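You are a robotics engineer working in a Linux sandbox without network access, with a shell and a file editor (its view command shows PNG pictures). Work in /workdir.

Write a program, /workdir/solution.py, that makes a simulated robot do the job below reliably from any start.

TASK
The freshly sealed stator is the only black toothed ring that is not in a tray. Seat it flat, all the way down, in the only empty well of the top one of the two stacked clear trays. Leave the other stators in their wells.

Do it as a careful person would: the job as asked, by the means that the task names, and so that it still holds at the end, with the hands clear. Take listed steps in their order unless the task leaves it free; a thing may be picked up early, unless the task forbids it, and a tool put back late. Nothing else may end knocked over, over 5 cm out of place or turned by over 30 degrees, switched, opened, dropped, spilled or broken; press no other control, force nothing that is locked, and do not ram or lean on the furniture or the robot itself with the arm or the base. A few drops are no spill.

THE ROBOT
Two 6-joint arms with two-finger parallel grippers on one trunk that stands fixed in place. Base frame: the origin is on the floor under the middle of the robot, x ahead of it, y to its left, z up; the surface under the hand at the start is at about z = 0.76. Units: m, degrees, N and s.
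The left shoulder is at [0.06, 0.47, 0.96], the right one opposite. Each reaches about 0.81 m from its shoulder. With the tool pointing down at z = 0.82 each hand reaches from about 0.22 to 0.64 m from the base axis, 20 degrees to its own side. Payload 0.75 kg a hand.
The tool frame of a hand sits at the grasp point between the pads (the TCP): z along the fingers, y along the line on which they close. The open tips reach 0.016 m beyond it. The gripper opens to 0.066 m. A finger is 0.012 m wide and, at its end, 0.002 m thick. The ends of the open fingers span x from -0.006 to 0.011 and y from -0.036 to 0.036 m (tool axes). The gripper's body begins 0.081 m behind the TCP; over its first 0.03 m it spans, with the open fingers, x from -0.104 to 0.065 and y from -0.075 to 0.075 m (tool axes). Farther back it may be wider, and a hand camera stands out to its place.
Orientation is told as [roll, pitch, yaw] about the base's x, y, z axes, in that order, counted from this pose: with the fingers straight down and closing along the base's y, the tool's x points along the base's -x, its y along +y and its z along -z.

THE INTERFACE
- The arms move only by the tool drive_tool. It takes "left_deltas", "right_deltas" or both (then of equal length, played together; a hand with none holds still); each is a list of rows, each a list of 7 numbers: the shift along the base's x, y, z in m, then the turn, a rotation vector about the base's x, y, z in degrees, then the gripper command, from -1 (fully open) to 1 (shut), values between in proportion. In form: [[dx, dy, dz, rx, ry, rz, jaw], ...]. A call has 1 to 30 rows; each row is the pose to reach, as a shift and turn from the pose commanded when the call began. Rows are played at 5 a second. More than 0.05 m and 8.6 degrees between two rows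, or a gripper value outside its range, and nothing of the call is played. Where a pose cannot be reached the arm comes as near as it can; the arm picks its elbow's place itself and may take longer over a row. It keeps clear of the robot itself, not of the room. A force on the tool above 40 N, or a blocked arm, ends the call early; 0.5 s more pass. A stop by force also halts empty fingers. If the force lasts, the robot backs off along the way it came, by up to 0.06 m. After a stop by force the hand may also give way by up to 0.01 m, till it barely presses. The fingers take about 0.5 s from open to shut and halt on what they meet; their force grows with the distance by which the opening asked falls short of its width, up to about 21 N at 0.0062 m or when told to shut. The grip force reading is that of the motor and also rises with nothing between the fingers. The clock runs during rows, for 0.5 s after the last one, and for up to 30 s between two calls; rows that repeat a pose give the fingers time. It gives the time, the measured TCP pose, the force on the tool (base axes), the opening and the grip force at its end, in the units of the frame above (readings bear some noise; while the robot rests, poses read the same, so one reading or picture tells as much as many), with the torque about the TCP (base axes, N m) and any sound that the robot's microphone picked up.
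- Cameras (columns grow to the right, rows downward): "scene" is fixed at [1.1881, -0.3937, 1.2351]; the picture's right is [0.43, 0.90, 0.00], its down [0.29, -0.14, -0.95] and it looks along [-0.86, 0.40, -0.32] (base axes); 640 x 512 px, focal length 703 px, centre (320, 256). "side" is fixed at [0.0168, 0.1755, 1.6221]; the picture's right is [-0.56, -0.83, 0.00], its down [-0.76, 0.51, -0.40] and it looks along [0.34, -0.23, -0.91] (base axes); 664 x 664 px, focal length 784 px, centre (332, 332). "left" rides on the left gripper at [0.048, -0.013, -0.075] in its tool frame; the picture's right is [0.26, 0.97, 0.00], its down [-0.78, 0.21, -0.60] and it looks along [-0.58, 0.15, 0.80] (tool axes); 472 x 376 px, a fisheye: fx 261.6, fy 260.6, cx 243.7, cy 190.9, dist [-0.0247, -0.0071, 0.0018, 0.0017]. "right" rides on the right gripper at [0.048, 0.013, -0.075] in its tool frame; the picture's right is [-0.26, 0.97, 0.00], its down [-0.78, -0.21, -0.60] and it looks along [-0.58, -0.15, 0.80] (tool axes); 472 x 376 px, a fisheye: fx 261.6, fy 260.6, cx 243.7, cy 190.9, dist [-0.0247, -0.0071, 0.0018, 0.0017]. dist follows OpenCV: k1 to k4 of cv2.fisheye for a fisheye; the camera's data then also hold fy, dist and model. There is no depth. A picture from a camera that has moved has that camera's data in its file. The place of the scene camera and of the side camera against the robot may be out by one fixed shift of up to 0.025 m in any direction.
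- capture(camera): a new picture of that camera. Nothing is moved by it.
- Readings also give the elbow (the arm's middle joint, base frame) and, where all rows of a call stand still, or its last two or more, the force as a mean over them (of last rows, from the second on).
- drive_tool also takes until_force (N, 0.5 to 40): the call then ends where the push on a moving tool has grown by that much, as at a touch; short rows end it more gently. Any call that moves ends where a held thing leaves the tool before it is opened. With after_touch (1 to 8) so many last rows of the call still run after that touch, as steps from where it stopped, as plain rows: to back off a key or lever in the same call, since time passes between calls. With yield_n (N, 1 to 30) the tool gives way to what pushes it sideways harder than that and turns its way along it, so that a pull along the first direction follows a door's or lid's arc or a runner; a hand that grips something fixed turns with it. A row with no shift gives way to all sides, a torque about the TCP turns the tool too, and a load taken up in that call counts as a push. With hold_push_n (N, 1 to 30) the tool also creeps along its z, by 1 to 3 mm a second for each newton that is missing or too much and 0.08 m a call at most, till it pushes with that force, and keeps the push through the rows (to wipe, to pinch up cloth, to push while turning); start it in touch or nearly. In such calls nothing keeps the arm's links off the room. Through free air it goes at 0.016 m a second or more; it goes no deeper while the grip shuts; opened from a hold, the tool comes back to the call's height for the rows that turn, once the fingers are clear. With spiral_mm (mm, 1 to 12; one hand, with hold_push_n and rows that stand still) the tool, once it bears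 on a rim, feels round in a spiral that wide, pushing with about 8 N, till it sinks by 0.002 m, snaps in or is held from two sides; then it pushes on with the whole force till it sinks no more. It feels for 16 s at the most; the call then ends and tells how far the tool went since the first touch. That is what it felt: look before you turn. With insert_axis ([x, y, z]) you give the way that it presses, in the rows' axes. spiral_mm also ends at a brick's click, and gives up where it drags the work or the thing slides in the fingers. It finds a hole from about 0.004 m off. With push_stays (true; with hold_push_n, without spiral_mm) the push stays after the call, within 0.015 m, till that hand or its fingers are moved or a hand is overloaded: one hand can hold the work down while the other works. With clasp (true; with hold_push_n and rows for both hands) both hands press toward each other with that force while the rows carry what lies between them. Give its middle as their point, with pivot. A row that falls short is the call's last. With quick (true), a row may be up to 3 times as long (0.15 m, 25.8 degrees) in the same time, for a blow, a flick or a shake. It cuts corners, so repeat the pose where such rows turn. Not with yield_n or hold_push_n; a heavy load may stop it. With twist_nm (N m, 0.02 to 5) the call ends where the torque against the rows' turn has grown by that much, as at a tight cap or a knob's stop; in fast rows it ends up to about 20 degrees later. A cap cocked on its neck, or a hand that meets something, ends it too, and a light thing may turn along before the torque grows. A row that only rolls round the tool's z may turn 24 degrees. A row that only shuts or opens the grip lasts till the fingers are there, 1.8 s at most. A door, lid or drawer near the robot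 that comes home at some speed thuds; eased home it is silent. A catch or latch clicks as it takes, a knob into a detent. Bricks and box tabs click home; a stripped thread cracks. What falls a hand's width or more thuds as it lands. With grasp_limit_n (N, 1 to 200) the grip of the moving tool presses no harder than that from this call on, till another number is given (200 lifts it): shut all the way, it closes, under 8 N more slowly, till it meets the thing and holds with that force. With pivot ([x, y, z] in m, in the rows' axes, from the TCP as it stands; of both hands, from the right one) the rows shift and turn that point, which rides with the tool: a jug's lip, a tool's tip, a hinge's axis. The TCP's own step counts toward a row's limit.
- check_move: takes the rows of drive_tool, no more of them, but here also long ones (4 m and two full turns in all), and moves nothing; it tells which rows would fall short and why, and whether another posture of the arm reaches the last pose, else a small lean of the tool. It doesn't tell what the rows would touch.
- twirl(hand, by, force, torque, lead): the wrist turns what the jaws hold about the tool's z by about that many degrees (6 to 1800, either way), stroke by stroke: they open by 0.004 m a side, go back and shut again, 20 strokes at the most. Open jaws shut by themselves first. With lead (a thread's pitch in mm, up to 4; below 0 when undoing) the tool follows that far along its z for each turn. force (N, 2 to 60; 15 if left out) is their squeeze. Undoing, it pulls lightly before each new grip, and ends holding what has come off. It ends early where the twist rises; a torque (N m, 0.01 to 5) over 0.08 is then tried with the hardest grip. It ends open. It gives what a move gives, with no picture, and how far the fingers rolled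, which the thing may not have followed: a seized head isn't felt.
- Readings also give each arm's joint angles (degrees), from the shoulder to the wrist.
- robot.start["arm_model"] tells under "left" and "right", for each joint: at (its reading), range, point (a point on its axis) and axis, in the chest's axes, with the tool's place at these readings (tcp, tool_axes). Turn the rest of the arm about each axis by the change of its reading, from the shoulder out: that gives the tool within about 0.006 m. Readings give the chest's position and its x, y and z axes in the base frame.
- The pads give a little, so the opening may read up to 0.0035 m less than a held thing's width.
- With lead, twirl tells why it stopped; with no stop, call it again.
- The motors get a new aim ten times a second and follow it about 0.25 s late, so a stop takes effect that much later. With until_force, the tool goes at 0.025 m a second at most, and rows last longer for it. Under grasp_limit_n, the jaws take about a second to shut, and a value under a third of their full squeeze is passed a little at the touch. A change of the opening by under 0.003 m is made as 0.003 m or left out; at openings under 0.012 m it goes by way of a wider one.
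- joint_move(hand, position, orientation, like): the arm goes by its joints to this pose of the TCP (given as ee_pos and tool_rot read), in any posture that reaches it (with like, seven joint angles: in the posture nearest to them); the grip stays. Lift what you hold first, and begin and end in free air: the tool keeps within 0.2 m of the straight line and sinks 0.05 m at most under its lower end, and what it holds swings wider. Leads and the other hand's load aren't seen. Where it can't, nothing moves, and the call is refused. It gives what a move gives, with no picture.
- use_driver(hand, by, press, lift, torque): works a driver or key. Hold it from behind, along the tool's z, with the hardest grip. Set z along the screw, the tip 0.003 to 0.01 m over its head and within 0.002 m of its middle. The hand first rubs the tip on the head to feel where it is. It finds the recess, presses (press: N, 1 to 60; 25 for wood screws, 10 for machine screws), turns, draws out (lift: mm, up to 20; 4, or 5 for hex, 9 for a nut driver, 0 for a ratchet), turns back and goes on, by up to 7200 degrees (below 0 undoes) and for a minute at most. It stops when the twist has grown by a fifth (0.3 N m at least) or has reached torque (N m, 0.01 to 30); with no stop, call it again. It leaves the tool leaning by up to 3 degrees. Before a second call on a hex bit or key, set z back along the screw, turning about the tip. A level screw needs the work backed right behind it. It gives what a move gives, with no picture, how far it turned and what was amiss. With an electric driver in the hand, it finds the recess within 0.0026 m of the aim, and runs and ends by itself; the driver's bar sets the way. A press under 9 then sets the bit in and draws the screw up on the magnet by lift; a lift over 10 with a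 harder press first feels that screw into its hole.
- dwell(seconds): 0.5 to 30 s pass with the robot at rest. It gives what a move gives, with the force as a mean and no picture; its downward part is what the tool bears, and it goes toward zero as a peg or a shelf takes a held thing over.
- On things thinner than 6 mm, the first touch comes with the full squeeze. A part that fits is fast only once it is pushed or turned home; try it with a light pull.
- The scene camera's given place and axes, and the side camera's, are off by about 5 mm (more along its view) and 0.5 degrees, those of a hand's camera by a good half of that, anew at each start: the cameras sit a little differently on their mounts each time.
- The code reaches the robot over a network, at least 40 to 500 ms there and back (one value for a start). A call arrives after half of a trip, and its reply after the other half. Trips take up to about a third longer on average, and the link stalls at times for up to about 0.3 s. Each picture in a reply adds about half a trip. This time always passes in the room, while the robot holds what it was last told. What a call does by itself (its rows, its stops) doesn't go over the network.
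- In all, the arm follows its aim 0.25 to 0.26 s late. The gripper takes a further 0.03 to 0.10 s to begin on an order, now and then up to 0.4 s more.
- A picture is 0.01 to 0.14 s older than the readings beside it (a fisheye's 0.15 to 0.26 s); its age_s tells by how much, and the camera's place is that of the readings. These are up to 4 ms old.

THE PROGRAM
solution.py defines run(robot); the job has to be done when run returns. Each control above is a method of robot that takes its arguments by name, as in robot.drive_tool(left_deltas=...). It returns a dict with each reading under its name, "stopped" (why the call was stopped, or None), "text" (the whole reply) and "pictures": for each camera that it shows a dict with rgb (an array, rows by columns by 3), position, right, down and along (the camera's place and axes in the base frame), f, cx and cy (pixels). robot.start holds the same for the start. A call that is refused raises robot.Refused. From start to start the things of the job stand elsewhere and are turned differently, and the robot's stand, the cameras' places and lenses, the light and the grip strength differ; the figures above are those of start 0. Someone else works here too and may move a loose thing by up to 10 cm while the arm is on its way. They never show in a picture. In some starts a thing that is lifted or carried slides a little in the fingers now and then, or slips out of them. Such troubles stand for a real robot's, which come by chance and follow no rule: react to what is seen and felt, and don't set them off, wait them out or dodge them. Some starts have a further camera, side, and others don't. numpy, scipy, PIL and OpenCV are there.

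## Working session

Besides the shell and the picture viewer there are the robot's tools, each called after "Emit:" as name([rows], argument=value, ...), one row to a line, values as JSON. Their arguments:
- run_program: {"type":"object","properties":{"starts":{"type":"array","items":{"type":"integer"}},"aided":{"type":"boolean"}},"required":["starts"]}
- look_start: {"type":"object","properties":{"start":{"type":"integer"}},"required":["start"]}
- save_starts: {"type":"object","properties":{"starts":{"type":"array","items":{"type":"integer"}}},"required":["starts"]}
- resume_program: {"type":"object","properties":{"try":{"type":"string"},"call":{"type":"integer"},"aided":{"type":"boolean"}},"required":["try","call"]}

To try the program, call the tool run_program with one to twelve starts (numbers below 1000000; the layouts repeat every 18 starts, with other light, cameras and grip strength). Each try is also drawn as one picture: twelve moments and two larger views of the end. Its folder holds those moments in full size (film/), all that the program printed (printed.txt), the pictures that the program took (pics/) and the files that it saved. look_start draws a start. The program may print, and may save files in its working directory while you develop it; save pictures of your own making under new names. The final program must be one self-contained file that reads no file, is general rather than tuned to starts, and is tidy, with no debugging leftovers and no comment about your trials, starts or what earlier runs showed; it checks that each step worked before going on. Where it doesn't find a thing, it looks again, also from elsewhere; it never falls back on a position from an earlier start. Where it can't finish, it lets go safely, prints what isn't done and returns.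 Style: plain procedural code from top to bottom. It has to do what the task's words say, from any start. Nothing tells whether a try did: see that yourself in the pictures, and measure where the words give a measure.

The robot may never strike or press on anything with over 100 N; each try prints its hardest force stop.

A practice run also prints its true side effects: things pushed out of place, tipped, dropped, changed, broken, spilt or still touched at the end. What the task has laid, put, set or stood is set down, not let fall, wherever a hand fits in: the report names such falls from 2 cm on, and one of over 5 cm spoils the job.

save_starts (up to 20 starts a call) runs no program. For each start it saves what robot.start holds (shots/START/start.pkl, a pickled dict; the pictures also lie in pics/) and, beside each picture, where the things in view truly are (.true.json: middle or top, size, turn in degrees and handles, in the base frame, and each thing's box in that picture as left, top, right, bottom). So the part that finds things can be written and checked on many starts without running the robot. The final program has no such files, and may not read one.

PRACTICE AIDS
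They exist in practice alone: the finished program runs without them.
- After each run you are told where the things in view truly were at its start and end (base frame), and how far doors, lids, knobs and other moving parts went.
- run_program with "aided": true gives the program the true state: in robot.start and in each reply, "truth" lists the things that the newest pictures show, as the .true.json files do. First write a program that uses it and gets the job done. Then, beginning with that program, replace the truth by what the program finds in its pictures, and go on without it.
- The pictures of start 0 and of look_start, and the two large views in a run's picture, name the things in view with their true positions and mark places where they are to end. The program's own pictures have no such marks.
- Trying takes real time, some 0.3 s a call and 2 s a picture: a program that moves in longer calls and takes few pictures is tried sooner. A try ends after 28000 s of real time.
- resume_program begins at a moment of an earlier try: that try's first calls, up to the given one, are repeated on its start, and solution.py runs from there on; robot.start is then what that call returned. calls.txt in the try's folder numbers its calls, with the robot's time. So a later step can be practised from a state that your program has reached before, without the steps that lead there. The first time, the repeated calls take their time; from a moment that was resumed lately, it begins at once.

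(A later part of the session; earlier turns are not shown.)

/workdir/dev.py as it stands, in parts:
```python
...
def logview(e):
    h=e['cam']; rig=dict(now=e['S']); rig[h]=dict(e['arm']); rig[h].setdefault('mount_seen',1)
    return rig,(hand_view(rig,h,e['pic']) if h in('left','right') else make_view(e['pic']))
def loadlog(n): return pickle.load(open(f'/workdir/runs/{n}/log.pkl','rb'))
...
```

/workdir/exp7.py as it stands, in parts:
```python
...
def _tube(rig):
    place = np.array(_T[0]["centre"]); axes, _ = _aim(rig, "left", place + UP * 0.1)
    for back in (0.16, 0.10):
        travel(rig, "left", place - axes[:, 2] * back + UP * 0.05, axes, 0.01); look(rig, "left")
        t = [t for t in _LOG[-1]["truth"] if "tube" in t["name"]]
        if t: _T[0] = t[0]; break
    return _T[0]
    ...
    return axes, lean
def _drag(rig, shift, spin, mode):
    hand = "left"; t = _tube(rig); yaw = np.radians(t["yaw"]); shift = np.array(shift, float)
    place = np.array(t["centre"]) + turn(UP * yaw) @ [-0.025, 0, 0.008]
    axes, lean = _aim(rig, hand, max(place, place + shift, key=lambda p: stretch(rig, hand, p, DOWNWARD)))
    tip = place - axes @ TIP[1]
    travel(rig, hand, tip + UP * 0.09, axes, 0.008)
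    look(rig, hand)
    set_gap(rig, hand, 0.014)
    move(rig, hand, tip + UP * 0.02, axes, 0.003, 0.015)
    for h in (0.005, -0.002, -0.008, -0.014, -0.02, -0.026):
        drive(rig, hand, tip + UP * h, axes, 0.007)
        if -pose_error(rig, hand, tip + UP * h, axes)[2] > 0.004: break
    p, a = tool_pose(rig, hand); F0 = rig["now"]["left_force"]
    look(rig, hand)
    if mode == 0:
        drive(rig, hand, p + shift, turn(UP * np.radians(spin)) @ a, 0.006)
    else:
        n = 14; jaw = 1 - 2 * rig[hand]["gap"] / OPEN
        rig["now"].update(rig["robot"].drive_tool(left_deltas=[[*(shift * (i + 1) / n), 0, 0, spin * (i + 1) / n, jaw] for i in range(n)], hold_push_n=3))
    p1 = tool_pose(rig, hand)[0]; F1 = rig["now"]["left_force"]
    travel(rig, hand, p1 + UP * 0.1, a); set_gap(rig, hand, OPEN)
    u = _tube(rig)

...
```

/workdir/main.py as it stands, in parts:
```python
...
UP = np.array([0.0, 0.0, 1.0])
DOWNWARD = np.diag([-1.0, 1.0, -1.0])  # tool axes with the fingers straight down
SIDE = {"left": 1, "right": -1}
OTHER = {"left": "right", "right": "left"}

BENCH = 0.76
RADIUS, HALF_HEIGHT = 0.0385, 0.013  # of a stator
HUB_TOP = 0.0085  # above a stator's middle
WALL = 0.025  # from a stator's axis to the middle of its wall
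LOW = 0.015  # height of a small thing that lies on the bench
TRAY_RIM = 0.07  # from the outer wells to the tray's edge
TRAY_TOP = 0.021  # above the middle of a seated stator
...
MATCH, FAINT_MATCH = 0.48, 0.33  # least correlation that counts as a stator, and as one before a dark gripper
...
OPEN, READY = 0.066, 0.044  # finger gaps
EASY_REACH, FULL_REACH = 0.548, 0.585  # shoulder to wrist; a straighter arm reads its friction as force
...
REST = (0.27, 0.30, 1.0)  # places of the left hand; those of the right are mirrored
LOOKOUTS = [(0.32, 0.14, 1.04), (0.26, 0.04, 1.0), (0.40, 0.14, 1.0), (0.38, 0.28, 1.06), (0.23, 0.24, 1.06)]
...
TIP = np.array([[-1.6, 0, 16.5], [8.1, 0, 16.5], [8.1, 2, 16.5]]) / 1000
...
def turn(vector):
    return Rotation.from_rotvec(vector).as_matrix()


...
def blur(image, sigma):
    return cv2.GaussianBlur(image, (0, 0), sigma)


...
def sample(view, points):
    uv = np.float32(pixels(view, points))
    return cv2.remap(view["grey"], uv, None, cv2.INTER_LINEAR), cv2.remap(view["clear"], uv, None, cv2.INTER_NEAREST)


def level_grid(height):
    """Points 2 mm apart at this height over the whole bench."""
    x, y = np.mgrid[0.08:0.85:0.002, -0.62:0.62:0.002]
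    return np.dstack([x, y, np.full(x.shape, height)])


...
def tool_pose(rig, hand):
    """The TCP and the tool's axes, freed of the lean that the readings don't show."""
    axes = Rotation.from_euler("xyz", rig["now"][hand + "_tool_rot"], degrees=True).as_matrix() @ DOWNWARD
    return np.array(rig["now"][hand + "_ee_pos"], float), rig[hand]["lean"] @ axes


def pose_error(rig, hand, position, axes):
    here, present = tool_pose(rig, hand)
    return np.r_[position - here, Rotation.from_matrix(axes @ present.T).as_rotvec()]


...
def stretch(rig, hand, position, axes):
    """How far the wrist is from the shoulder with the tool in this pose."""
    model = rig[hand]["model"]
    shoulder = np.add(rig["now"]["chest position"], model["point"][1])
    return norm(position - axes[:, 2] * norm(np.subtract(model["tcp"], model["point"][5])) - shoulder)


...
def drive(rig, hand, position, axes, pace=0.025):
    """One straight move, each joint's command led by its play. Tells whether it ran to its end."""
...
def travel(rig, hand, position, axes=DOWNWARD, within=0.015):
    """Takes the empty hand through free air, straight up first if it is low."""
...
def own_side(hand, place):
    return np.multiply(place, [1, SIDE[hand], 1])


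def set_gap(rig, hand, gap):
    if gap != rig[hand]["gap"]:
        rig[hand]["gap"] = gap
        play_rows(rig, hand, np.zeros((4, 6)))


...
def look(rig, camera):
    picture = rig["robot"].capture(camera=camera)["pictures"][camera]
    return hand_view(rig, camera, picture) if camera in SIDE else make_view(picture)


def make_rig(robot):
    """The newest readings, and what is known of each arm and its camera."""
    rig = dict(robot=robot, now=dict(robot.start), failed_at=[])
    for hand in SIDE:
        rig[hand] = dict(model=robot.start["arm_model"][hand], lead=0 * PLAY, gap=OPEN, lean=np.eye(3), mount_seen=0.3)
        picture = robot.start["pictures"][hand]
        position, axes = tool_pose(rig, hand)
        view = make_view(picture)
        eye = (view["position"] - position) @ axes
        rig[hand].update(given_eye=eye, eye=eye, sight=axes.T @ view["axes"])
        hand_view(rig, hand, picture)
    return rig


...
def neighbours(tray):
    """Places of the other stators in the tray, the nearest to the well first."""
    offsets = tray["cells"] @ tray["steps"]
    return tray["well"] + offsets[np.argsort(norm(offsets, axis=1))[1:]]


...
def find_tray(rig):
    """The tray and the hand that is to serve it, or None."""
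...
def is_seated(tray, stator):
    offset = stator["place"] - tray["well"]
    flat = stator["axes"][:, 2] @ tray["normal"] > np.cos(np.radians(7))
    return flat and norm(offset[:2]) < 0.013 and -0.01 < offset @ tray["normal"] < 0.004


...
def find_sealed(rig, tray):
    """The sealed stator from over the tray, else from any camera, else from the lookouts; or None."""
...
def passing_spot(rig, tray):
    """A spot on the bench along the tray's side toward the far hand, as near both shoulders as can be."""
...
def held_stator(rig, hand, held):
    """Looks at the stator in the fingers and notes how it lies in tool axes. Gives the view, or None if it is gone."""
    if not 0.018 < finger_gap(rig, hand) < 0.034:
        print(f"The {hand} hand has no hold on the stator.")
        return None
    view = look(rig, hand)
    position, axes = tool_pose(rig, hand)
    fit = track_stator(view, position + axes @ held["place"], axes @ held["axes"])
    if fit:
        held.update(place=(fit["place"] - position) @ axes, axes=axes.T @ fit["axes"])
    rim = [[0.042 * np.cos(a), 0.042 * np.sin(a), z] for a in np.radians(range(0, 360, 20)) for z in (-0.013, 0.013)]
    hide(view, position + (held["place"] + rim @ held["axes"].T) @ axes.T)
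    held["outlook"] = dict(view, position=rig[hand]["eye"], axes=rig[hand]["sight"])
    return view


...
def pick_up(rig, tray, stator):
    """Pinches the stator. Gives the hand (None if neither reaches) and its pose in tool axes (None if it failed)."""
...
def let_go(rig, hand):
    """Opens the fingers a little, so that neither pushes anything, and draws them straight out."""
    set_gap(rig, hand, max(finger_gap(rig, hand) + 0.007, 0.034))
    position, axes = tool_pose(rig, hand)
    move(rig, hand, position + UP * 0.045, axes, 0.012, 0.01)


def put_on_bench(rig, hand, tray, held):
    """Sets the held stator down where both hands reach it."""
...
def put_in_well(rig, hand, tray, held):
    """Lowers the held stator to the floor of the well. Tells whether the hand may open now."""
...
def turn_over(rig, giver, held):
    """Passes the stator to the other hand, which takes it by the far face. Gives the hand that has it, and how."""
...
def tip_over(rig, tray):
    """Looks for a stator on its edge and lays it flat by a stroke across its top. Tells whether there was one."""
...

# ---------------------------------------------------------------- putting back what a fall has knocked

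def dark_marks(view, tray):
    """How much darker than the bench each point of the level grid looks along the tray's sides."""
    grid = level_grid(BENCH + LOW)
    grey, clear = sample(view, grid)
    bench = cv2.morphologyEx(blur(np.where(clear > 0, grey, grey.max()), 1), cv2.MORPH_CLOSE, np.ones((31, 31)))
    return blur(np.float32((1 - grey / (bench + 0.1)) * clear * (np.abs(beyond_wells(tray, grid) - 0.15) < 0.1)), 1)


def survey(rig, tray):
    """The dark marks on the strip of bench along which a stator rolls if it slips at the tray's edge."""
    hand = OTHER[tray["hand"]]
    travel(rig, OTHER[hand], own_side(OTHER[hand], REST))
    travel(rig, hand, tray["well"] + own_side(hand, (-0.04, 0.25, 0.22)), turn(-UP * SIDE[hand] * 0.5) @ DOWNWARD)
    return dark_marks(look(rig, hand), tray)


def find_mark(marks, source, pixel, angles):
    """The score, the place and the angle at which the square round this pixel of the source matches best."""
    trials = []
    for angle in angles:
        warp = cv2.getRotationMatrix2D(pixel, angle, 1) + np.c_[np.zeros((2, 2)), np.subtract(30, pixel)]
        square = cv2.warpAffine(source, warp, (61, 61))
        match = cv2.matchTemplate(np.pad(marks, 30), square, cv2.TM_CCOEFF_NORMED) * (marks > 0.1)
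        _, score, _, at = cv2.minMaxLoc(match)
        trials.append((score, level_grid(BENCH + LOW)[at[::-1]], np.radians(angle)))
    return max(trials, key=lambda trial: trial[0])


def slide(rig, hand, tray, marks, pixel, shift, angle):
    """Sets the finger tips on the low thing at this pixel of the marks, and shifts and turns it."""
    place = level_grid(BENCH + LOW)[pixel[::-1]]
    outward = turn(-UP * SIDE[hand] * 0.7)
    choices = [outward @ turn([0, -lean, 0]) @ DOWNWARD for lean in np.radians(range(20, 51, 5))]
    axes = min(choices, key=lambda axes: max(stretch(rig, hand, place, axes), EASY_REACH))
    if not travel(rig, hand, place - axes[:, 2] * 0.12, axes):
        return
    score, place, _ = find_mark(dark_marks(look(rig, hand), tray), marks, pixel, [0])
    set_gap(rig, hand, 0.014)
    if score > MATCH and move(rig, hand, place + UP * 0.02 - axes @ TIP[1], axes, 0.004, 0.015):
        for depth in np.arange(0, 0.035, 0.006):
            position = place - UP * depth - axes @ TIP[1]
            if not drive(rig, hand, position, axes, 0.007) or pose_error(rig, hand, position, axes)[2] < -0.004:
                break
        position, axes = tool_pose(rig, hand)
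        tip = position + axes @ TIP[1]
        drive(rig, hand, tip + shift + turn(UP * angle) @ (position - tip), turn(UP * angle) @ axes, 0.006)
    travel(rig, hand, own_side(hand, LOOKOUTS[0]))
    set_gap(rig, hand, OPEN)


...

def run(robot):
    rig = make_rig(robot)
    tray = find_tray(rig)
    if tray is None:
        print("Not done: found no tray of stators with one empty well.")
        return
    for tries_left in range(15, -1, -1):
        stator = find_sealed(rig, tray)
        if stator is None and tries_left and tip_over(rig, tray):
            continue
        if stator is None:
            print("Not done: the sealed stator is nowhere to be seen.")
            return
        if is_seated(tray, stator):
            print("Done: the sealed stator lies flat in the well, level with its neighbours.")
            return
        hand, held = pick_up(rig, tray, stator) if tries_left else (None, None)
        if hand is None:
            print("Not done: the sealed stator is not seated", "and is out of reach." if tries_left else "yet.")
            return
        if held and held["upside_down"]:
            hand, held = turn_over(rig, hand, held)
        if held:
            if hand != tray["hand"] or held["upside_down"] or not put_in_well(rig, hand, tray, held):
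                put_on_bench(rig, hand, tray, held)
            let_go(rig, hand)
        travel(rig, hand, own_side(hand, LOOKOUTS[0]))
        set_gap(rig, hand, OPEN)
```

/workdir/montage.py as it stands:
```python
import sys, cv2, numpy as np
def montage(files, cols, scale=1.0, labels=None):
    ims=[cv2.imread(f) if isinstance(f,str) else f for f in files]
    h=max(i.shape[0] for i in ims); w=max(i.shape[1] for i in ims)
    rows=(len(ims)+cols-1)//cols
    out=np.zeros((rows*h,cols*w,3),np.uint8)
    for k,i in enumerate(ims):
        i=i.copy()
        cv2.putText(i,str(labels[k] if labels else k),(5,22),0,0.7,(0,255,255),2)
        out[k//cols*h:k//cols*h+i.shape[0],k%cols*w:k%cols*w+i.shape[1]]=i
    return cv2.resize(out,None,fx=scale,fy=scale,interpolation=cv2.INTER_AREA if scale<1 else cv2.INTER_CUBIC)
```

Emit:
run_program(starts=[148,150,151,152], aided=true)

```text
start 148: the program ran to its end; ended at 229 s after 181 calls; force stops 0; side effects: none; picture: runs/029_start148/film.png
truly, at the start (base frame, m): sealed stator middle [0.258, 0.2, 0.773], turned -42.0 degrees; upper tray empty well top [0.4, -0.054, 0.789], turned -90.0 degrees; bare stator middle [0.29, -0.054, 0.802], turned -90.0 degrees; bare stator middle [0.288, -0.056, 0.774], turned -109.0 degrees; bare stator middle [0.4, -0.173, 0.802], turned -90.0 degrees; bare stator middle [0.29, -0.175, 0.802], turned -90.0 degrees; bare stator middle [0.51, -0.055, 0.802], turned 160.0 degrees; upper stator tray middle [0.455, -0.174, 0.805], turned -90.0 degrees; bare stator middle [0.508, -0.055, 0.774], turned -7.0 degrees; lower stator tray middle [0.454, -0.176, 0.778], turned -90.0 degrees; bare stator middle [0.508, -0.175, 0.802], turned -165.0 degrees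; bare stator middle [0.509, -0.175, 0.774], turned 130.0 degrees; nozzle cap middle [0.47, 0.25, 0.784], turned -90.0 degrees; bare stator middle [0.4, -0.293, 0.802], turned -90.0 degrees; grooved block middle [0.27, 0.35, 0.765], turned -90.0 degrees; bare stator middle [0.29, -0.293, 0.802], turned -90.0 degrees
truly, at the end (base frame, m): sealed stator middle [0.258, 0.2, 0.773], turned -42.0 degrees; upper tray empty well top [0.4, -0.054, 0.789], turned -90.0 degrees; bare stator middle [0.29, -0.293, 0.802], turned -90.0 degrees; nozzle cap middle [0.47, 0.25, 0.784], turned -90.0 degrees; sealant tube middle [0.563, 0.11, 0.77], turned 1.0 degrees; bare stator middle [0.289, -0.296, 0.774], turned 165.0 degrees; wash beaker middle [0.7, 0.22, 0.807], turned -90.0 degrees; bare stator middle [0.29, -0.175, 0.802], turned -90.0 degrees; bare stator middle [0.4, -0.293, 0.802], turned -90.0 degrees; drip pan middle [0.477, 0.31, 0.768], turned -88.0 degrees; bare stator middle [0.399, -0.296, 0.774], turned -144.0 degrees; bare stator middle [0.4, -0.173, 0.802], turned -90.0 degrees; parts brush middle [0.67, 0.35, 0.777], turned -82.0 degrees; bare stator middle [0.51, -0.055, 0.802], turned 160.0 degrees; bare stator middle [0.62, -0.055, 0.802], turned -70.0 degrees; bare stator middle [0.508, -0.055, 0.774], turned -7.0 degrees
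cpu 10 s

start 150: the program ran to its end; ended at 246 s after 180 calls; force stops 0; side effects: none; picture: runs/029_start150/film.png
truly, at the start (base frame, m): sealed stator middle [0.333, 0.073, 0.773], turned -95.0 degrees; upper tray empty well top [0.45, -0.104, 0.789], turned -90.0 degrees; bare stator middle [0.34, -0.104, 0.802], turned -90.0 degrees; bare stator middle [0.34, -0.225, 0.802], turned -90.0 degrees; bare stator middle [0.338, -0.106, 0.774], turned -109.0 degrees; bare stator middle [0.45, -0.223, 0.802], turned -90.0 degrees; bare stator middle [0.34, -0.343, 0.802], turned -90.0 degrees; grooved block middle [0.32, 0.3, 0.765], turned -90.0 degrees; upper stator tray middle [0.505, -0.224, 0.805], turned -90.0 degrees; bare stator middle [0.339, -0.346, 0.774], turned 165.0 degrees; nozzle cap middle [0.52, 0.2, 0.784], turned -90.0 degrees; lower stator tray middle [0.504, -0.226, 0.778], turned -90.0 degrees; bare stator middle [0.45, -0.343, 0.802], turned -90.0 degrees; bare stator middle [0.56, -0.105, 0.802], turned 160.0 degrees; bare stator middle [0.558, -0.225, 0.802], turned -165.0 degrees; bare stator middle [0.449, -0.346, 0.774], turned -144.0 degrees
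truly, at the end (base frame, m): sealed stator middle [0.333, 0.073, 0.773], turned -95.0 degrees; upper tray empty well top [0.45, -0.104, 0.789], turned -90.0 degrees; nozzle cap middle [0.52, 0.2, 0.784], turned -90.0 degrees; sealant tube middle [0.608, 0.06, 0.77], turned -4.0 degrees; drip pan middle [0.527, 0.26, 0.768], turned -88.0 degrees; bare stator middle [0.34, -0.343, 0.802], turned -90.0 degrees; bare stator middle [0.34, -0.225, 0.802], turned -90.0 degrees; bare stator middle [0.339, -0.346, 0.774], turned 165.0 degrees; bare stator middle [0.56, -0.105, 0.802], turned 160.0 degrees; bare stator middle [0.45, -0.343, 0.802], turned -90.0 degrees; wash beaker middle [0.75, 0.17, 0.807], turned -90.0 degrees; bare stator middle [0.45, -0.223, 0.802], turned -90.0 degrees; bare stator middle [0.558, -0.105, 0.774], turned -7.0 degrees; bare stator middle [0.449, -0.346, 0.774], turned -144.0 degrees; bare stator middle [0.34, -0.104, 0.802], turned -90.0 degrees; grooved block middle [0.32, 0.3, 0.765], turned -90.0 degrees
truly, parts that move: test button slides from 0 (shut) to 4 (open) mm: -0 at the start, -0 to -0 on the way, -0 at the end
STOP-SHORT t208 left hand out of reach, approached as far as the arm can: row 2 (row 2: the arm can't take that pose from this posture; short by 0.006
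cpu 12 s

start 151: the program ran to its end; ended at 234 s after 172 calls; force stops 0; side effects: none; picture: runs/029_start151/film.png
truly, at the start (base frame, m): sealed stator middle [0.385, 0.041, 0.773], turned 125.0 degrees; upper tray empty well top [0.45, -0.104, 0.789], turned -90.0 degrees; bare stator middle [0.34, -0.225, 0.802], turned -90.0 degrees; bare stator middle [0.34, -0.104, 0.802], turned -90.0 degrees; bare stator middle [0.338, -0.106, 0.774], turned -109.0 degrees; bare stator middle [0.45, -0.223, 0.802], turned -90.0 degrees; bare stator middle [0.34, -0.343, 0.802], turned -90.0 degrees; upper stator tray middle [0.504, -0.225, 0.805], turned -90.0 degrees; bare stator middle [0.339, -0.346, 0.774], turned 165.0 degrees; bare stator middle [0.45, -0.343, 0.802], turned -90.0 degrees; lower stator tray middle [0.503, -0.226, 0.778], turned -90.0 degrees; bare stator middle [0.449, -0.346, 0.774], turned -144.0 degrees; bare stator middle [0.558, -0.226, 0.802], turned -165.0 degrees; bare stator middle [0.56, -0.105, 0.802], turned 160.0 degrees; grooved block middle [0.32, 0.3, 0.765], turned -90.0 degrees; bare stator middle [0.559, -0.225, 0.774], turned 130.0 degrees
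truly, at the end (base frame, m): sealed stator middle [0.385, 0.041, 0.773], turned 125.0 degrees; upper tray empty well top [0.45, -0.104, 0.789], turned -90.0 degrees; nozzle cap middle [0.52, 0.2, 0.784], turned -90.0 degrees; sealant tube middle [0.617, 0.066, 0.77], turned -2.0 degrees; drip pan middle [0.528, 0.26, 0.768], turned -89.0 degrees; bare stator middle [0.34, -0.343, 0.802], turned -90.0 degrees; bare stator middle [0.34, -0.225, 0.802], turned -90.0 degrees; bare stator middle [0.339, -0.346, 0.774], turned 165.0 degrees; wash beaker middle [0.75, 0.17, 0.807], turned -90.0 degrees; bare stator middle [0.45, -0.343, 0.802], turned -90.0 degrees; bare stator middle [0.56, -0.105, 0.802], turned 160.0 degrees; bare stator middle [0.45, -0.223, 0.802], turned -90.0 degrees; parts brush middle [0.72, 0.3, 0.777], turned -82.0 degrees; bare stator middle [0.34, -0.104, 0.802], turned -90.0 degrees; bare stator middle [0.449, -0.346, 0.774], turned -144.0 degrees; bare stator middle [0.558, -0.105, 0.774], turned -7.0 degrees
cpu 12 s

start 152: the program ran to its end; ended at 228 s after 173 calls; force stops 0; side effects: none; picture: runs/029_start152/film.png
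truly, at the start (base frame, m): sealed stator middle [0.382, 0.071, 0.773], turned -63.0 degrees; upper tray empty well top [0.45, -0.104, 0.789], turned -90.0 degrees; bare stator middle [0.34, -0.104, 0.802], turned -90.0 degrees; bare stator middle [0.34, -0.225, 0.802], turned -90.0 degrees; bare stator middle [0.338, -0.106, 0.774], turned -109.0 degrees; bare stator middle [0.45, -0.223, 0.802], turned -90.0 degrees; nozzle cap middle [0.52, 0.2, 0.784], turned -90.0 degrees; grooved block middle [0.32, 0.3, 0.765], turned -90.0 degrees; bare stator middle [0.34, -0.343, 0.802], turned -90.0 degrees; upper stator tray middle [0.504, -0.225, 0.805], turned -90.0 degrees; drip pan middle [0.528, 0.26, 0.768], turned -89.0 degrees; bare stator middle [0.339, -0.346, 0.774], turned 165.0 degrees; lower stator tray middle [0.503, -0.226, 0.778], turned -90.0 degrees; bare stator middle [0.45, -0.343, 0.802], turned -90.0 degrees; bare stator middle [0.56, -0.105, 0.802], turned 160.0 degrees; bare stator middle [0.558, -0.226, 0.802], turned -165.0 degrees
truly, at the end (base frame, m): sealed stator middle [0.382, 0.071, 0.773], turned -63.0 degrees; upper tray empty well top [0.45, -0.104, 0.789], turned -90.0 degrees; nozzle cap middle [0.52, 0.2, 0.784], turned -90.0 degrees; sealant tube middle [0.615, 0.056, 0.77], turned -14.0 degrees; bare stator middle [0.34, -0.343, 0.802], turned -90.0 degrees; drip pan middle [0.528, 0.26, 0.768], turned -89.0 degrees; bare stator middle [0.34, -0.225, 0.802], turned -90.0 degrees; bare stator middle [0.339, -0.346, 0.774], turned 165.0 degrees; bare stator middle [0.56, -0.105, 0.802], turned 160.0 degrees; bare stator middle [0.558, -0.105, 0.774], turned -7.0 degrees; wash beaker middle [0.75, 0.17, 0.807], turned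 -90.0 degrees; bare stator middle [0.45, -0.343, 0.802], turned -90.0 degrees; bare stator middle [0.45, -0.223, 0.802], turned -90.0 degrees; bare stator middle [0.67, -0.105, 0.802], turned -70.0 degrees; bare stator middle [0.34, -0.104, 0.802], turned -90.0 degrees; bare stator middle [0.449, -0.346, 0.774], turned -144.0 degrees
STOP-SHORT t166 left hand out of reach, approached as far as the arm can: row 2 (row 2: the arm can't take that pose from this posture; short by 0.005
cpu 11 s
```

```bash
cd /workdir && cat > a27.py <<'E'
from dev import *
import sys
rows=[]
for n in sys.argv[1:]:
    L=[e for e in loadlog(n) if 'tube' in e]
    before=dark_marks(logview(L[0])[1],L[0]['tray']); t0=L[0]['tube']; g=[before]
    for e in L[1:]:
        marks=dark_marks(logview(e)[1],e['tray']); t=e['tube']; g.append(marks)
        _, gain, _, pixel = cv2.minMaxLoc(blur(marks * (marks - before), 6))
        score, home, angle = find_mark(before, marks, pixel, range(-90, 91, 6))
        place=level_grid(BENCH + LOW)[pixel[::-1]]
        lab=lambda t:np.array(t['centre'])+turn(UP*np.radians(t['yaw']))@[-0.035,0,0]
        print(n,'gain %.3f score %.2f'%(gain,score),'at err',((place-lab(t))[:2]*1000).round(),'shift',((home-place)[:2]*1000).round(),'true',((lab(t0)-lab(t))[:2]*1000).round(),'angle %.0f true %.0f'%(np.degrees(angle),t0['yaw']-t['yaw']))
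    rows.append(np.hstack([np.uint8(np.clip(m*400,0,255))[110:340,250:425][::-1,::-1] for m in g]))
cv2.imwrite('tmp/e2.png',np.vstack(rows))
E
python a27.py 029_start148 029_start150 029_start151 029_start152
```

```text
029_start148 gain 0.005 score 0.98 at err [-239.   90.] shift [-4. -2.] true [0. 0.] angle 0 true 0
029_start148 gain 0.092 score 0.97 at err [-16.  13.] shift [-50.  34.] true [-53.  35.] angle 0 true 0
029_start148 gain 0.017 score 0.97 at err [89. 13.] shift [-4. -8.] true [-4. -1.] angle -6 true -4
029_start148 gain 0.068 score 0.87 at err [-13.  17.] shift [-12. -18.] true [-12. -19.] angle 0 true -1
029_start148 gain 0.070 score 0.95 at err [-10.   6.] shift [-12.  18.] true [-13.  16.] angle 24 true 25
029_start148 gain 0.048 score 0.95 at err [-10.   7.] shift [-14.  10.] true [-17.   7.] angle 18 true 20
029_start148 gain 0.086 score 0.81 at err [-16.  11.] shift [-38. -30.] true [-39. -33.] angle 0 true 0
029_start150 gain 0.028 score 0.95 at err [ 135. -284.] shift [ 2. -4.] true [0. 0.] angle 0 true 0
029_start150 gain 0.097 score 0.85 at err [-1. 19.] shift [-2. 52.] true [-2. 57.] angle 6 true 0
029_start150 gain 0.037 score 0.90 at err [ 143. -279.] shift [ 2. -6.] true [2. 1.] angle -6 true 6
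029_start150 gain 0.087 score 0.98 at err [-2. 13.] shift [-30.  26.] true [-31.  25.] angle 0 true 2
029_start150 gain 0.073 score 0.97 at err [-0. 11.] shift [-18.  22.] true [-17.  23.] angle 6 true 7
029_start150 gain 0.049 score 0.97 at err [-7.  9.] shift [10. 12.] true [12. 13.] angle 0 true 3
029_start150 gain 0.046 score 0.98 at err [-11.  10.] shift [12.  8.] true [10. 10.] angle 6 true 5
029_start151 gain 0.010 score 0.91 at err [ 155. -240.] shift [-4.  4.] true [0. 0.] angle -6 true 0
029_start151 gain 0.080 score 0.98 at err [4. 6.] shift [-22.  22.] true [-19.  22.] angle 0 true 0
029_start151 gain 0.094 score 0.94 at err [ 1. 10.] shift [-6. 40.] true [-2. 40.] angle -6 true -5
029_start151 gain 0.092 score 0.96 at err [1. 9.] shift [10. 34.] true [14. 33.] angle 0 true 0
029_start151 gain 0.039 score 0.95 at err [ 1. 13.] shift [-16. -12.] true [-10. -13.] angle 24 true 26
029_start151 gain 0.077 score 0.94 at err [-2.  6.] shift [ -2. -34.] true [  1. -34.] angle 24 true 24
029_start151 gain 0.067 score 0.97 at err [ 0. 12.] shift [ -8. -22.] true [ -5. -22.] angle 12 true 12
029_start152 gain 0.007 score 0.91 at err [ 161. -228.] shift [0. 0.] true [0. 0.] angle 0 true 0
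029_start152 gain 0.086 score 0.98 at err [-7.  5.] shift [-28.  28.] true [-30.  29.] angle 0 true 0
029_start152 gain 0.084 score 0.98 at err [-2.  1.] shift [-24.  20.] true [-23.  19.] angle 6 true 5
029_start152 gain 0.100 score 0.89 at err [-4.  9.] shift [-20.  50.] true [-19.  53.] angle 0 true -3
029_start152 gain 0.028 score 0.99 at err [-16.   7.] shift [ 8. -4.] true [ 9. -3.] angle 6 true 7
029_start152 gain 0.026 score 0.99 at err [-15.  -2.] shift [6. 4.] true [6. 6.] angle 6 true 3
029_start152 gain 0.073 score 0.97 at err [-7. -1.] shift [ 2. 22.] true [ 2. 23.] angle 12 true 11
```

View /workdir/tmp/e2.png

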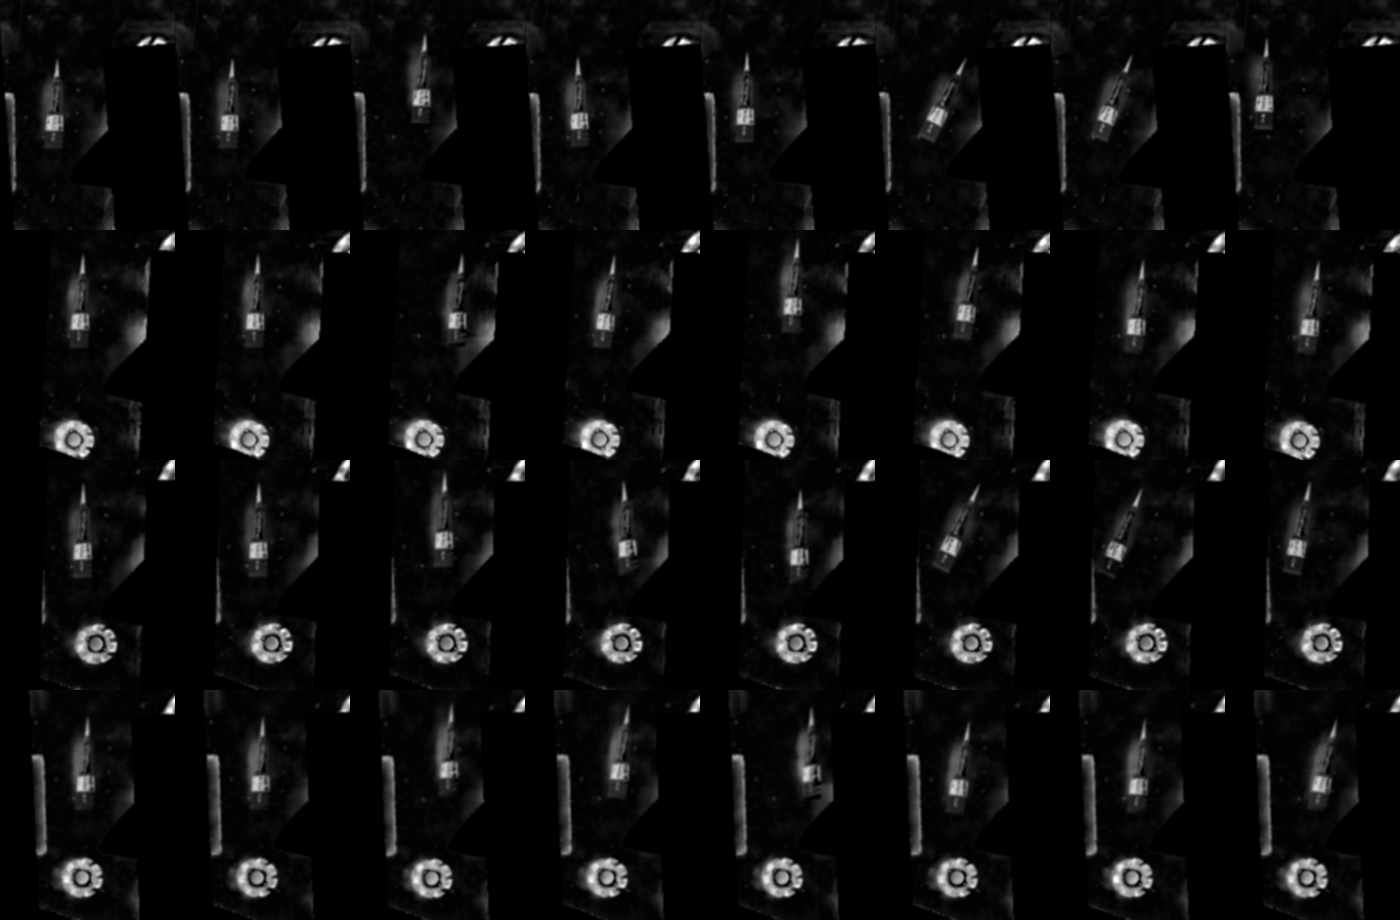

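```bash
cd /workdir && python - <<'E'
s=open('main.py').read()
a=s.index('# ---------------------------------------------------------------- putting back')
new='''# ---------------------------------------------------------------- putting back what a fall has knocked

def dark_marks(view):
    """How much darker than the bench round it each point of the level grid looks; 0 where it isn't seen."""
    grey, clear = sample(view, level_grid(LOW))
    grey = blur(np.where(clear > 0, grey, grey.max()), 1)
    return (1 - grey / (cv2.morphologyEx(grey, cv2.MORPH_CLOSE, np.ones((31, 31))) + 0.1)) * clear


def survey(rig, tray):
    """The dark marks on the strip of bench along which a stator rolls if it slips at the tray's edge."""
    hand = OTHER[tray["hand"]]
    lookout = np.array([0.37, passing_spot(rig, tray)[1] + SIDE[hand] * 0.105, 1.02])
    travel(rig, OTHER[hand], own_side(OTHER[hand], REST))
    travel(rig, hand, lookout, turn(-UP * SIDE[hand] * np.radians(30)) @ DOWNWARD)
    return dark_marks(look(rig, hand))


def find_mark(marks, source, pixel, angles):
    """The score, the place and the angle at which the square round this pixel of the source matches the marks best."""
    trials = []
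    for angle in angles:
        warp = cv2.getRotationMatrix2D(pixel, angle, 1) + np.c_[np.zeros((2, 2)), np.subtract(30, pixel)]
        match = cv2.matchTemplate(np.pad(marks, 30), cv2.warpAffine(source, warp, (61, 61)), cv2.TM_CCOEFF_NORMED)
        _, score, _, at = cv2.minMaxLoc(match * (marks > 0.1))
        trials.append((score, at, np.radians(angle)))
    score, at, angle = max(trials)
    return score, level_grid(LOW)[at[::-1]], angle


def slide(rig, hand, marks, pixel, shift, angle):
    """Sets the finger tips on the low thing at this pixel of the marks, and shifts and turns it."""
    place = level_grid(LOW)[pixel[::-1]]
    choices = [turn(-UP * SIDE[hand] * np.radians(40)) @ turn([0, -lean, 0]) @ DOWNWARD
               for lean in np.radians(range(20, 51, 5))]
    axes = min(choices, key=lambda axes: max(stretch(rig, hand, place, axes), EASY_REACH))
    travel(rig, hand, place - axes[:, 2] * 0.13, axes)
    score, seen, _ = find_mark(dark_marks(look(rig, hand)), marks, pixel, [0])
    print("SLIDE", score, seen, place)
    if score > MATCH and norm(seen - place) < 0.05:
        set_gap(rig, hand, 0.018)
        for height in (0.025, *np.arange(0.005, -0.03, -0.006)):
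            position = seen + UP * height - axes @ TIP[1]
            if not drive(rig, hand, position, axes, 0.007):
                break
            if height < 0.01 and pose_error(rig, hand, position, axes)[2] < -0.004:
                position, axes = tool_pose(rig, hand)
                spin = turn(UP * angle)
                drive(rig, hand, position + shift + (axes - spin @ axes) @ TIP[1], spin @ axes, 0.006)
                break
    travel(rig, hand, own_side(hand, LOOKOUTS[0]))
    set_gap(rig, hand, OPEN)


def put_back(rig, tray, before):
    """Slides back a thing that lies elsewhere than in the earlier survey. Tells whether none is left so."""
    grid = level_grid(LOW)
    strip = (np.abs(grid[..., 1] - passing_spot(rig, tray)[1]) < 0.09) & (grid[..., 0] < 0.72) & (before > 0)
    for tries_left in range(4, -1, -1):
        marks = survey(rig, tray)
        _, gain, _, pixel = cv2.minMaxLoc(blur(marks * (marks - before) * strip, 6))
        score, home, angle = find_mark(before, marks, pixel, range(-90, 91, 6))
        shift = home - grid[pixel[::-1]]
        print("PUT %.3f %.2f" % (gain, score), home, shift, np.degrees(angle))
        if gain < 0.02 or score < 0.7 or (norm(shift) < 0.03 and abs(angle) < np.radians(20)):
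            return True
        if tries_left:
            slide(rig, OTHER[tray["hand"]], marks, pixel, shift, angle)
    return False


# ---------------------------------------------------------------- the job

def seat_stator(rig, tray):
    """Looks, picks up and sets down until the stator is seen seated. Gives what is amiss, or None."""
    for tries_left in range(15, -1, -1):
        stator = find_sealed(rig, tray)
        if stator is None and tries_left and tip_over(rig, tray):
            continue
        if stator is None:
            return "the sealed stator is nowhere to be seen"
        if is_seated(tray, stator):
            return None
        if not tries_left:
            return "the sealed stator is not seated"
        hand, held = pick_up(rig, tray, stator)
        if hand is None:
            return "the sealed stator is out of reach"
        if held and held["upside_down"]:
            hand, held = turn_over(rig, hand, held)
        if held:
            if hand != tray["hand"] or held["upside_down"] or not put_in_well(rig, hand, tray, held):
                put_on_bench(rig, hand, tray, held)
            let_go(rig, hand)
        travel(rig, hand, own_side(hand, LOOKOUTS[0]))
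        set_gap(rig, hand, OPEN)


def run(robot):
    rig = make_rig(robot)
    tray = find_tray(rig)
    if tray is None:
        print("Not done: found no tray of stators with one empty well.")
        return
    before = survey(rig, tray)
    amiss = seat_stator(rig, tray)
    if amiss:
        print(f"Not done: {amiss}.")
    elif rig["hold_lost"] and not put_back(rig, tray, before):
        print("Not done: the sealed stator is seated, but a thing beside the tray is out of place.")
    else:
        print("Done: the sealed stator lies flat in the well, level with its neighbours.")
'''
s=s[:a]+new
s=s.replace("LOW = 0.015  # height of a small thing that lies on the bench\n","")
s=s.replace("BENCH = 0.76\n","BENCH = 0.76\nLOW = BENCH + 0.015  # top of a small thing that lies on the bench\n")
s=s.replace("failed_at=[])","failed_at=[], hold_lost=False)")
s=s.replace('''has no hold on the stator.")\n''','''has no hold on the stator.")\n        rig["hold_lost"] = True\n''')
open('main.py','w').write(s)
s=open('exp7.py').read()
s=s[:s.index('def run(robot)')]
s=s.replace("def _drag(rig, shift, spin, mode):","def _drag(rig, shift, spin, mode, along=-0.025):").replace("[-0.025, 0, 0.008]","[along, 0, 0.008]")
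s+='''
def _state(rig, home):
    t = _tube(rig); print("TUBE off", ((np.subtract(t["centre"], home["centre"]))[:2] * 1000).round(), "yaw", t["yaw"] - home["yaw"], "tilt", t["tilt"])
def run(robot):
    rig = make_rig(robot); tray = find_tray(rig)
    rng = np.random.default_rng(int(robot.start["pictures"]["left"]["rgb"].sum()) % 100000)
    before = survey(rig, tray); home = _tube(rig)
    print(seat_stator(rig, tray)); print("PUT_BACK", put_back(rig, tray, before))
    for kind in range(4):
        t = _tube(rig); off = np.subtract(home["centre"], t["centre"])
        if kind == 0: _drag(rig, off + [rng.uniform(0.055, 0.08) if home["centre"][0] < 0.6 else 0.055, rng.uniform(-0.01, 0.02), 0], 0, 0, -0.045)
        if kind == 1: _drag(rig, off + [rng.uniform(0, 0.02), -0.074, 0], -t["yaw"], 0)
        if kind >= 2:
            for _ in range(2): _drag(rig, [0, 0, 0], 30 if kind == 2 else -35, 0)
        _state(rig, home); print("PUT_BACK", put_back(rig, tray, before)); _state(rig, home)
'''
s=s.replace("set_gap(rig, hand, 0.014)","set_gap(rig, hand, 0.018)")
open('exp7.py','w').write(s)
E
cat main.py exp7.py trace.py > solution.py
```

```text
(no output)
```

Emit:
run_program(starts=[153,157,158], aided=true)

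```text
start 153: the program ran to its end; ended at 399 s after 252 calls; force stops 0; side effects: none; picture: runs/030_start153/film.png
truly, at the start (base frame, m): sealed stator middle [0.264, 0.108, 0.773], turned -134.0 degrees; upper tray empty well top [0.4, -0.104, 0.789], turned -90.0 degrees; nozzle cap middle [0.47, 0.2, 0.784], turned -90.0 degrees; drip pan middle [0.478, 0.26, 0.768], turned -89.0 degrees; bare stator middle [0.29, -0.104, 0.802], turned -90.0 degrees; bare stator middle [0.29, -0.225, 0.802], turned -90.0 degrees; grooved block middle [0.27, 0.3, 0.765], turned -90.0 degrees; bare stator middle [0.4, -0.223, 0.802], turned -90.0 degrees; bare stator middle [0.288, -0.106, 0.774], turned -109.0 degrees; sealant tube middle [0.562, 0.06, 0.77], turned 0.0 degrees; upper stator tray middle [0.454, -0.225, 0.805], turned -90.0 degrees; bare stator middle [0.29, -0.343, 0.802], turned -90.0 degrees; lower stator tray middle [0.453, -0.226, 0.778], turned -90.0 degrees; bare stator middle [0.4, -0.343, 0.802], turned -90.0 degrees; bare stator middle [0.51, -0.105, 0.802], turned 160.0 degrees; bare stator middle [0.508, -0.226, 0.802], turned -165.0 degrees
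truly, at the end (base frame, m): sealed stator middle [0.4, -0.105, 0.802], turned -129.0 degrees; upper tray empty well top [0.396, -0.105, 0.789], turned -90.0 degrees; nozzle cap middle [0.47, 0.2, 0.784], turned -90.0 degrees; sealant tube middle [0.571, 0.033, 0.77], turned -7.0 degrees; bare stator middle [0.289, -0.345, 0.802], turned -89.0 degrees; bare stator middle [0.289, -0.226, 0.802], turned -89.0 degrees; drip pan middle [0.478, 0.26, 0.768], turned -89.0 degrees; bare stator middle [0.289, -0.346, 0.774], turned 165.0 degrees; bare stator middle [0.508, -0.105, 0.802], turned 160.0 degrees; bare stator middle [0.399, -0.344, 0.802], turned -89.0 degrees; wash beaker middle [0.7, 0.17, 0.807], turned -90.0 degrees; bare stator middle [0.398, -0.224, 0.802], turned -89.0 degrees; bare stator middle [0.508, -0.105, 0.774], turned -7.0 degrees; bare stator middle [0.399, -0.346, 0.774], turned -144.0 degrees; bare stator middle [0.618, -0.104, 0.802], turned -69.0 degrees; bare stator middle [0.288, -0.105, 0.802], turned -89.0 degrees
truly, parts that move: test button slides from 0 (shut) to 4 (open) mm: -0 at the start, -0 to -0 on the way, -0 at the end
  is_seated -> True off [ 5.2  1.  -4.1]
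None
PUT 0.003 0.96 [ 0.192 -0.056  0.775] [ 0.    -0.006  0.   ] 0.0
PUT_BACK True
TUBE off [59. 16.] yaw -1.0 tilt 84
PUT 0.065 0.95 [0.53  0.066 0.775] [-0.058 -0.02   0.   ] 0.0
SLIDE 0.8253508806228638 [0.588 0.078 0.775] [0.588 0.086 0.775]
PUT 0.019 0.99 [0.54  0.062 0.775] [-0.006  0.004  0.   ] 0.0
PUT_BACK True
TUBE off [ 5. -4.] yaw 0.0 tilt 84
TUBE off [ 21. -76.] yaw -1.0 tilt 84
PUT 0.096 0.75 [0.53  0.068 0.775] [-0.028  0.072  0.   ] 6.000000000000001
STOP-SHORT t263 left hand out of reach, approached as far as the arm can: row 9 (row 9: the arm can't take that pose from this posture; short by 0.009
SLIDE 0.6714901328086853 [ 0.54  -0.014  0.775] [ 0.558 -0.004  0.775]
PUT 0.027 0.99 [0.528 0.056 0.775] [0.004 0.008 0.   ] 6.000000000000001
PUT_BACK True
TUBE off [ -4. -11.] yaw -4.0 tilt 84
TUBE off [  8. -12.] yaw -2.0 tilt 84
PUT 0.044 0.98 [0.536 0.062 0.775] [-0.01   0.012  0.   ] 0.0
PUT_BACK True
TUBE off [  8. -12.] yaw -2.0 tilt 84
TUBE off [  9. -27.] yaw -7.0 tilt 84
PUT 0.080 0.97 [0.532 0.064 0.775] [-0.012  0.024  0.   ] 6.000000000000001
PUT_BACK True
TUBE off [  9. -27.] yaw -7.0 tilt 84
cpu 42 s

start 157: the program ran to its end; ended at 378 s after 230 calls; force stops 0; side effects: none; picture: runs/030_start157/film.png
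truly, at the start (base frame, m): sealed stator middle [0.268, -0.002, 0.773], turned 123.0 degrees; upper tray empty well top [0.4, -0.154, 0.789], turned -90.0 degrees; bare stator middle [0.4, -0.273, 0.802], turned -90.0 degrees; upper stator tray middle [0.454, -0.275, 0.805], turned -90.0 degrees; bare stator middle [0.4, -0.393, 0.802], turned -90.0 degrees; nozzle cap middle [0.47, 0.15, 0.784], turned -90.0 degrees; bare stator middle [0.29, -0.275, 0.802], turned -90.0 degrees; bare stator middle [0.508, -0.276, 0.802], turned -165.0 degrees; lower stator tray middle [0.453, -0.276, 0.778], turned -90.0 degrees; bare stator middle [0.29, -0.393, 0.802], turned -90.0 degrees; bare stator middle [0.51, -0.395, 0.802], turned 70.0 degrees; bare stator middle [0.29, -0.154, 0.802], turned -90.0 degrees; bare stator middle [0.399, -0.396, 0.774], turned -144.0 degrees; bare stator middle [0.509, -0.275, 0.774], turned 130.0 degrees; bare stator middle [0.51, -0.155, 0.802], turned 160.0 degrees; drip pan middle [0.478, 0.21, 0.768], turned -89.0 degrees
truly, at the end (base frame, m): sealed stator middle [0.402, -0.154, 0.802], turned 4.0 degrees; upper tray empty well top [0.4, -0.154, 0.789], turned -90.0 degrees; nozzle cap middle [0.47, 0.15, 0.784], turned -90.0 degrees; sealant tube middle [0.559, -0.007, 0.77], turned -18.0 degrees; drip pan middle [0.478, 0.21, 0.768], turned -89.0 degrees; bare stator middle [0.29, -0.275, 0.802], turned -90.0 degrees; bare stator middle [0.29, -0.393, 0.802], turned -90.0 degrees; bare stator middle [0.4, -0.273, 0.802], turned -90.0 degrees; bare stator middle [0.289, -0.396, 0.774], turned 165.0 degrees; bare stator middle [0.29, -0.154, 0.802], turned -90.0 degrees; wash beaker middle [0.7, 0.12, 0.807], turned -90.0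 degrees; bare stator middle [0.4, -0.393, 0.802], turned -90.0 degrees; bare stator middle [0.51, -0.155, 0.802], turned 160.0 degrees; upper stator tray middle [0.454, -0.275, 0.805], turned -90.0 degrees; bare stator middle [0.288, -0.156, 0.774], turned -109.0 degrees; bare stator middle [0.508, -0.155, 0.774], turned -7.0 degrees
truly, parts that move: test button slides from 0 (shut) to 4 (open) mm: -0 at the start, -0 to -0 on the way, -0 at the end
  is_seated -> True off [ 2.9  1.3 -0.9]
None
PUT 0.003 0.96 [ 0.488 -0.086  0.775] [-0.014 -0.002  0.   ] 0.0
PUT_BACK True
TUBE off [54.  3.] yaw -2.0 tilt 84
PUT 0.063 0.97 [0.52  0.012 0.775] [-0.054 -0.002  0.   ] 0.0
SLIDE 0.9185658097267151 [0.566 0.02  0.775] [0.574 0.014 0.775]
PUT 0.015 0.98 [0.522 0.026 0.775] [-0.002 -0.004  0.   ] 0.0
PUT_BACK True
TUBE off [1. 3.] yaw -3.0 tilt 84
TUBE off [  5. -71.] yaw 0.0 tilt 84
PUT 0.078 0.74 [0.52  0.018 0.775] [-0.002  0.068  0.   ] 0.0
SLIDE 0.6471090912818909 [ 0.508 -0.046  0.775] [ 0.522 -0.05   0.775]
PUT 0.094 0.96 [0.52  0.012 0.775] [0.002 0.036 0.   ] 18.0
SLIDE 0.942506730556488 [ 0.514 -0.024  0.775] [ 0.518 -0.024  0.775]
PUT 0.014 0.97 [0.628 0.    0.775] [-0.004  0.006  0.   ] 6.000000000000001
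PUT_BACK True
TUBE off [ 4. -2.] yaw -4.0 tilt 84
TUBE off [4. 2.] yaw -6.0 tilt 84
PUT 0.021 0.98 [0.524 0.022 0.775] [-0.006 -0.006  0.   ] 6.000000000000001
PUT_BACK True
TUBE off [4. 2.] yaw -6.0 tilt 84
TUBE off [ -3. -17.] yaw -18.0 tilt 84
PUT 0.021 0.97 [0.522 0.002 0.775] [0.004 0.004 0.   ] 18.0
PUT_BACK True
TUBE off [ -3. -17.] yaw -18.0 tilt 84
cpu 26 s

start 158: the program ran to its end; ended at 308 s after 217 calls; force stops 0; side effects: tube was pushed out of place; picture: runs/030_start158/film.png
truly, at the start (base frame, m): sealed stator middle [0.271, 0.056, 0.773], turned 83.0 degrees; upper tray empty well top [0.4, -0.154, 0.789], turned -90.0 degrees; nozzle cap middle [0.47, 0.15, 0.784], turned -90.0 degrees; bare stator middle [0.29, -0.154, 0.802], turned -90.0 degrees; drip pan middle [0.478, 0.21, 0.768], turned -89.0 degrees; grooved block middle [0.27, 0.25, 0.765], turned -90.0 degrees; bare stator middle [0.4, -0.273, 0.802], turned -90.0 degrees; sealant tube middle [0.562, 0.01, 0.77], turned 0.0 degrees; bare stator middle [0.29, -0.275, 0.802], turned -90.0 degrees; bare stator middle [0.288, -0.156, 0.774], turned -109.0 degrees; upper stator tray middle [0.454, -0.275, 0.805], turned -90.0 degrees; bare stator middle [0.51, -0.155, 0.802], turned 160.0 degrees; bare stator middle [0.508, -0.276, 0.802], turned -165.0 degrees; lower stator tray middle [0.453, -0.276, 0.778], turned -90.0 degrees; bare stator middle [0.4, -0.393, 0.802], turned -90.0 degrees; bare stator middle [0.29, -0.393, 0.802], turned -90.0 degrees
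truly, at the end (base frame, m): sealed stator middle [0.401, -0.157, 0.802], turned 16.0 degrees; upper tray empty well top [0.397, -0.158, 0.789], turned -89.0 degrees; nozzle cap middle [0.47, 0.15, 0.784], turned -90.0 degrees; sealant tube middle [0.586, -0.069, 0.77], turned -2.0 degrees; bare stator middle [0.289, -0.278, 0.802], turned -89.0 degrees; bare stator middle [0.508, -0.156, 0.802], turned 161.0 degrees; bare stator middle [0.29, -0.396, 0.802], turned -89.0 degrees; bare stator middle [0.508, -0.155, 0.774], turned -7.0 degrees; bare stator middle [0.399, -0.275, 0.802], turned -89.0 degrees; bare stator middle [0.618, -0.155, 0.802], turned -69.0 degrees; drip pan middle [0.478, 0.21, 0.768], turned -89.0 degrees; bare stator middle [0.289, -0.396, 0.774], turned 165.0 degrees; wash beaker middle [0.7, 0.12, 0.807], turned -90.0 degrees; bare stator middle [0.288, -0.157, 0.802], turned -89.0 degrees; bare stator middle [0.618, -0.155, 0.774], turned 44.0 degrees; bare stator middle [0.4, -0.395, 0.802], turned -89.0 degrees
truly, parts that move: test button slides from 0 (shut) to 4 (open) mm: -0 at the start, -0 to -0 on the way, -0 at the end
  is_seated -> True off [ 5.  -0.2 -3.3]
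None
PUT 0.005 0.99 [0.514 0.024 0.775] [0. 0. 0.] 0.0
PUT_BACK True
TUBE off [56. 12.] yaw -1.0 tilt 84
PUT 0.058 0.96 [0.514 0.032 0.775] [-0.054 -0.014  0.   ] 0.0
SLIDE 0.8357429504394531 [0.568 0.044 0.775] [0.568 0.046 0.775]
PUT 0.010 0.99 [0.516 0.02  0.775] [0.    0.002 0.   ] 0.0
PUT_BACK True
TUBE off [-1. -4.] yaw -1.0 tilt 84
TUBE off [ 12. -79.] yaw -1.0 tilt 84
PUT 0.098 0.75 [0.386 0.12  0.775] [-0.14   0.158  0.   ] 90.0
SLIDE 0.6007920503616333 [0.49  0.098 0.775] [ 0.526 -0.038  0.775]
PUT 0.094 0.72 [0.658 0.144 0.775] [0.132 0.182 0.   ] 90.0
SLIDE 0.6109780073165894 [ 0.546 -0.048  0.775] [ 0.526 -0.038  0.775]
STOP-SHORT t193 left hand out of reach, approached as far as the arm can: row 18 (row 18: joint 2 at its end (1 is at the shoulder); short by 0.006 m 
PUT 0.090 0.69 [0.386 0.122 0.775] [-0.148  0.16   0.   ] 90.0
PUT_BACK True
TUBE off [ 21. -80.] yaw -3.0 tilt 84
STOP-SHORT t222 left hand out of reach, approached as far as the arm can: row 6 (row 6: joint 2 at its end (1 is at the shoulder); short by 0.003 m an
STOP-SHORT t243 left hand out of reach, approached as far as the arm can: row 6 (row 6: joint 2 at its end (1 is at the shoulder); short by 0.003 m an
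TUBE off [ 19. -78.] yaw -1.0 tilt 84
PUT 0.087 0.68 [0.398 0.336 0.775] [-0.134  0.372  0.   ] -6.000000000000001
PUT_BACK True
TUBE off [ 19. -78.] yaw -1.0 tilt 84
STOP-SHORT t273 left hand out of reach, approached as far as the arm can: row 6 (row 6: joint 2 at its end (1 is at the shoulder); short by 0.001 m an
STOP-SHORT t293 left hand out of reach, approached as far as the arm can: row 6 (row 6: joint 2 at its end (1 is at the shoulder); short by 0.002 m an
TUBE off [ 24. -79.] yaw -2.0 tilt 84
PUT 0.083 0.69 [0.516 0.034 0.775] [-0.022  0.07   0.   ] 0.0
PUT_BACK True
TUBE off [ 24. -79.] yaw -2.0 tilt 84
cpu 26 s
```

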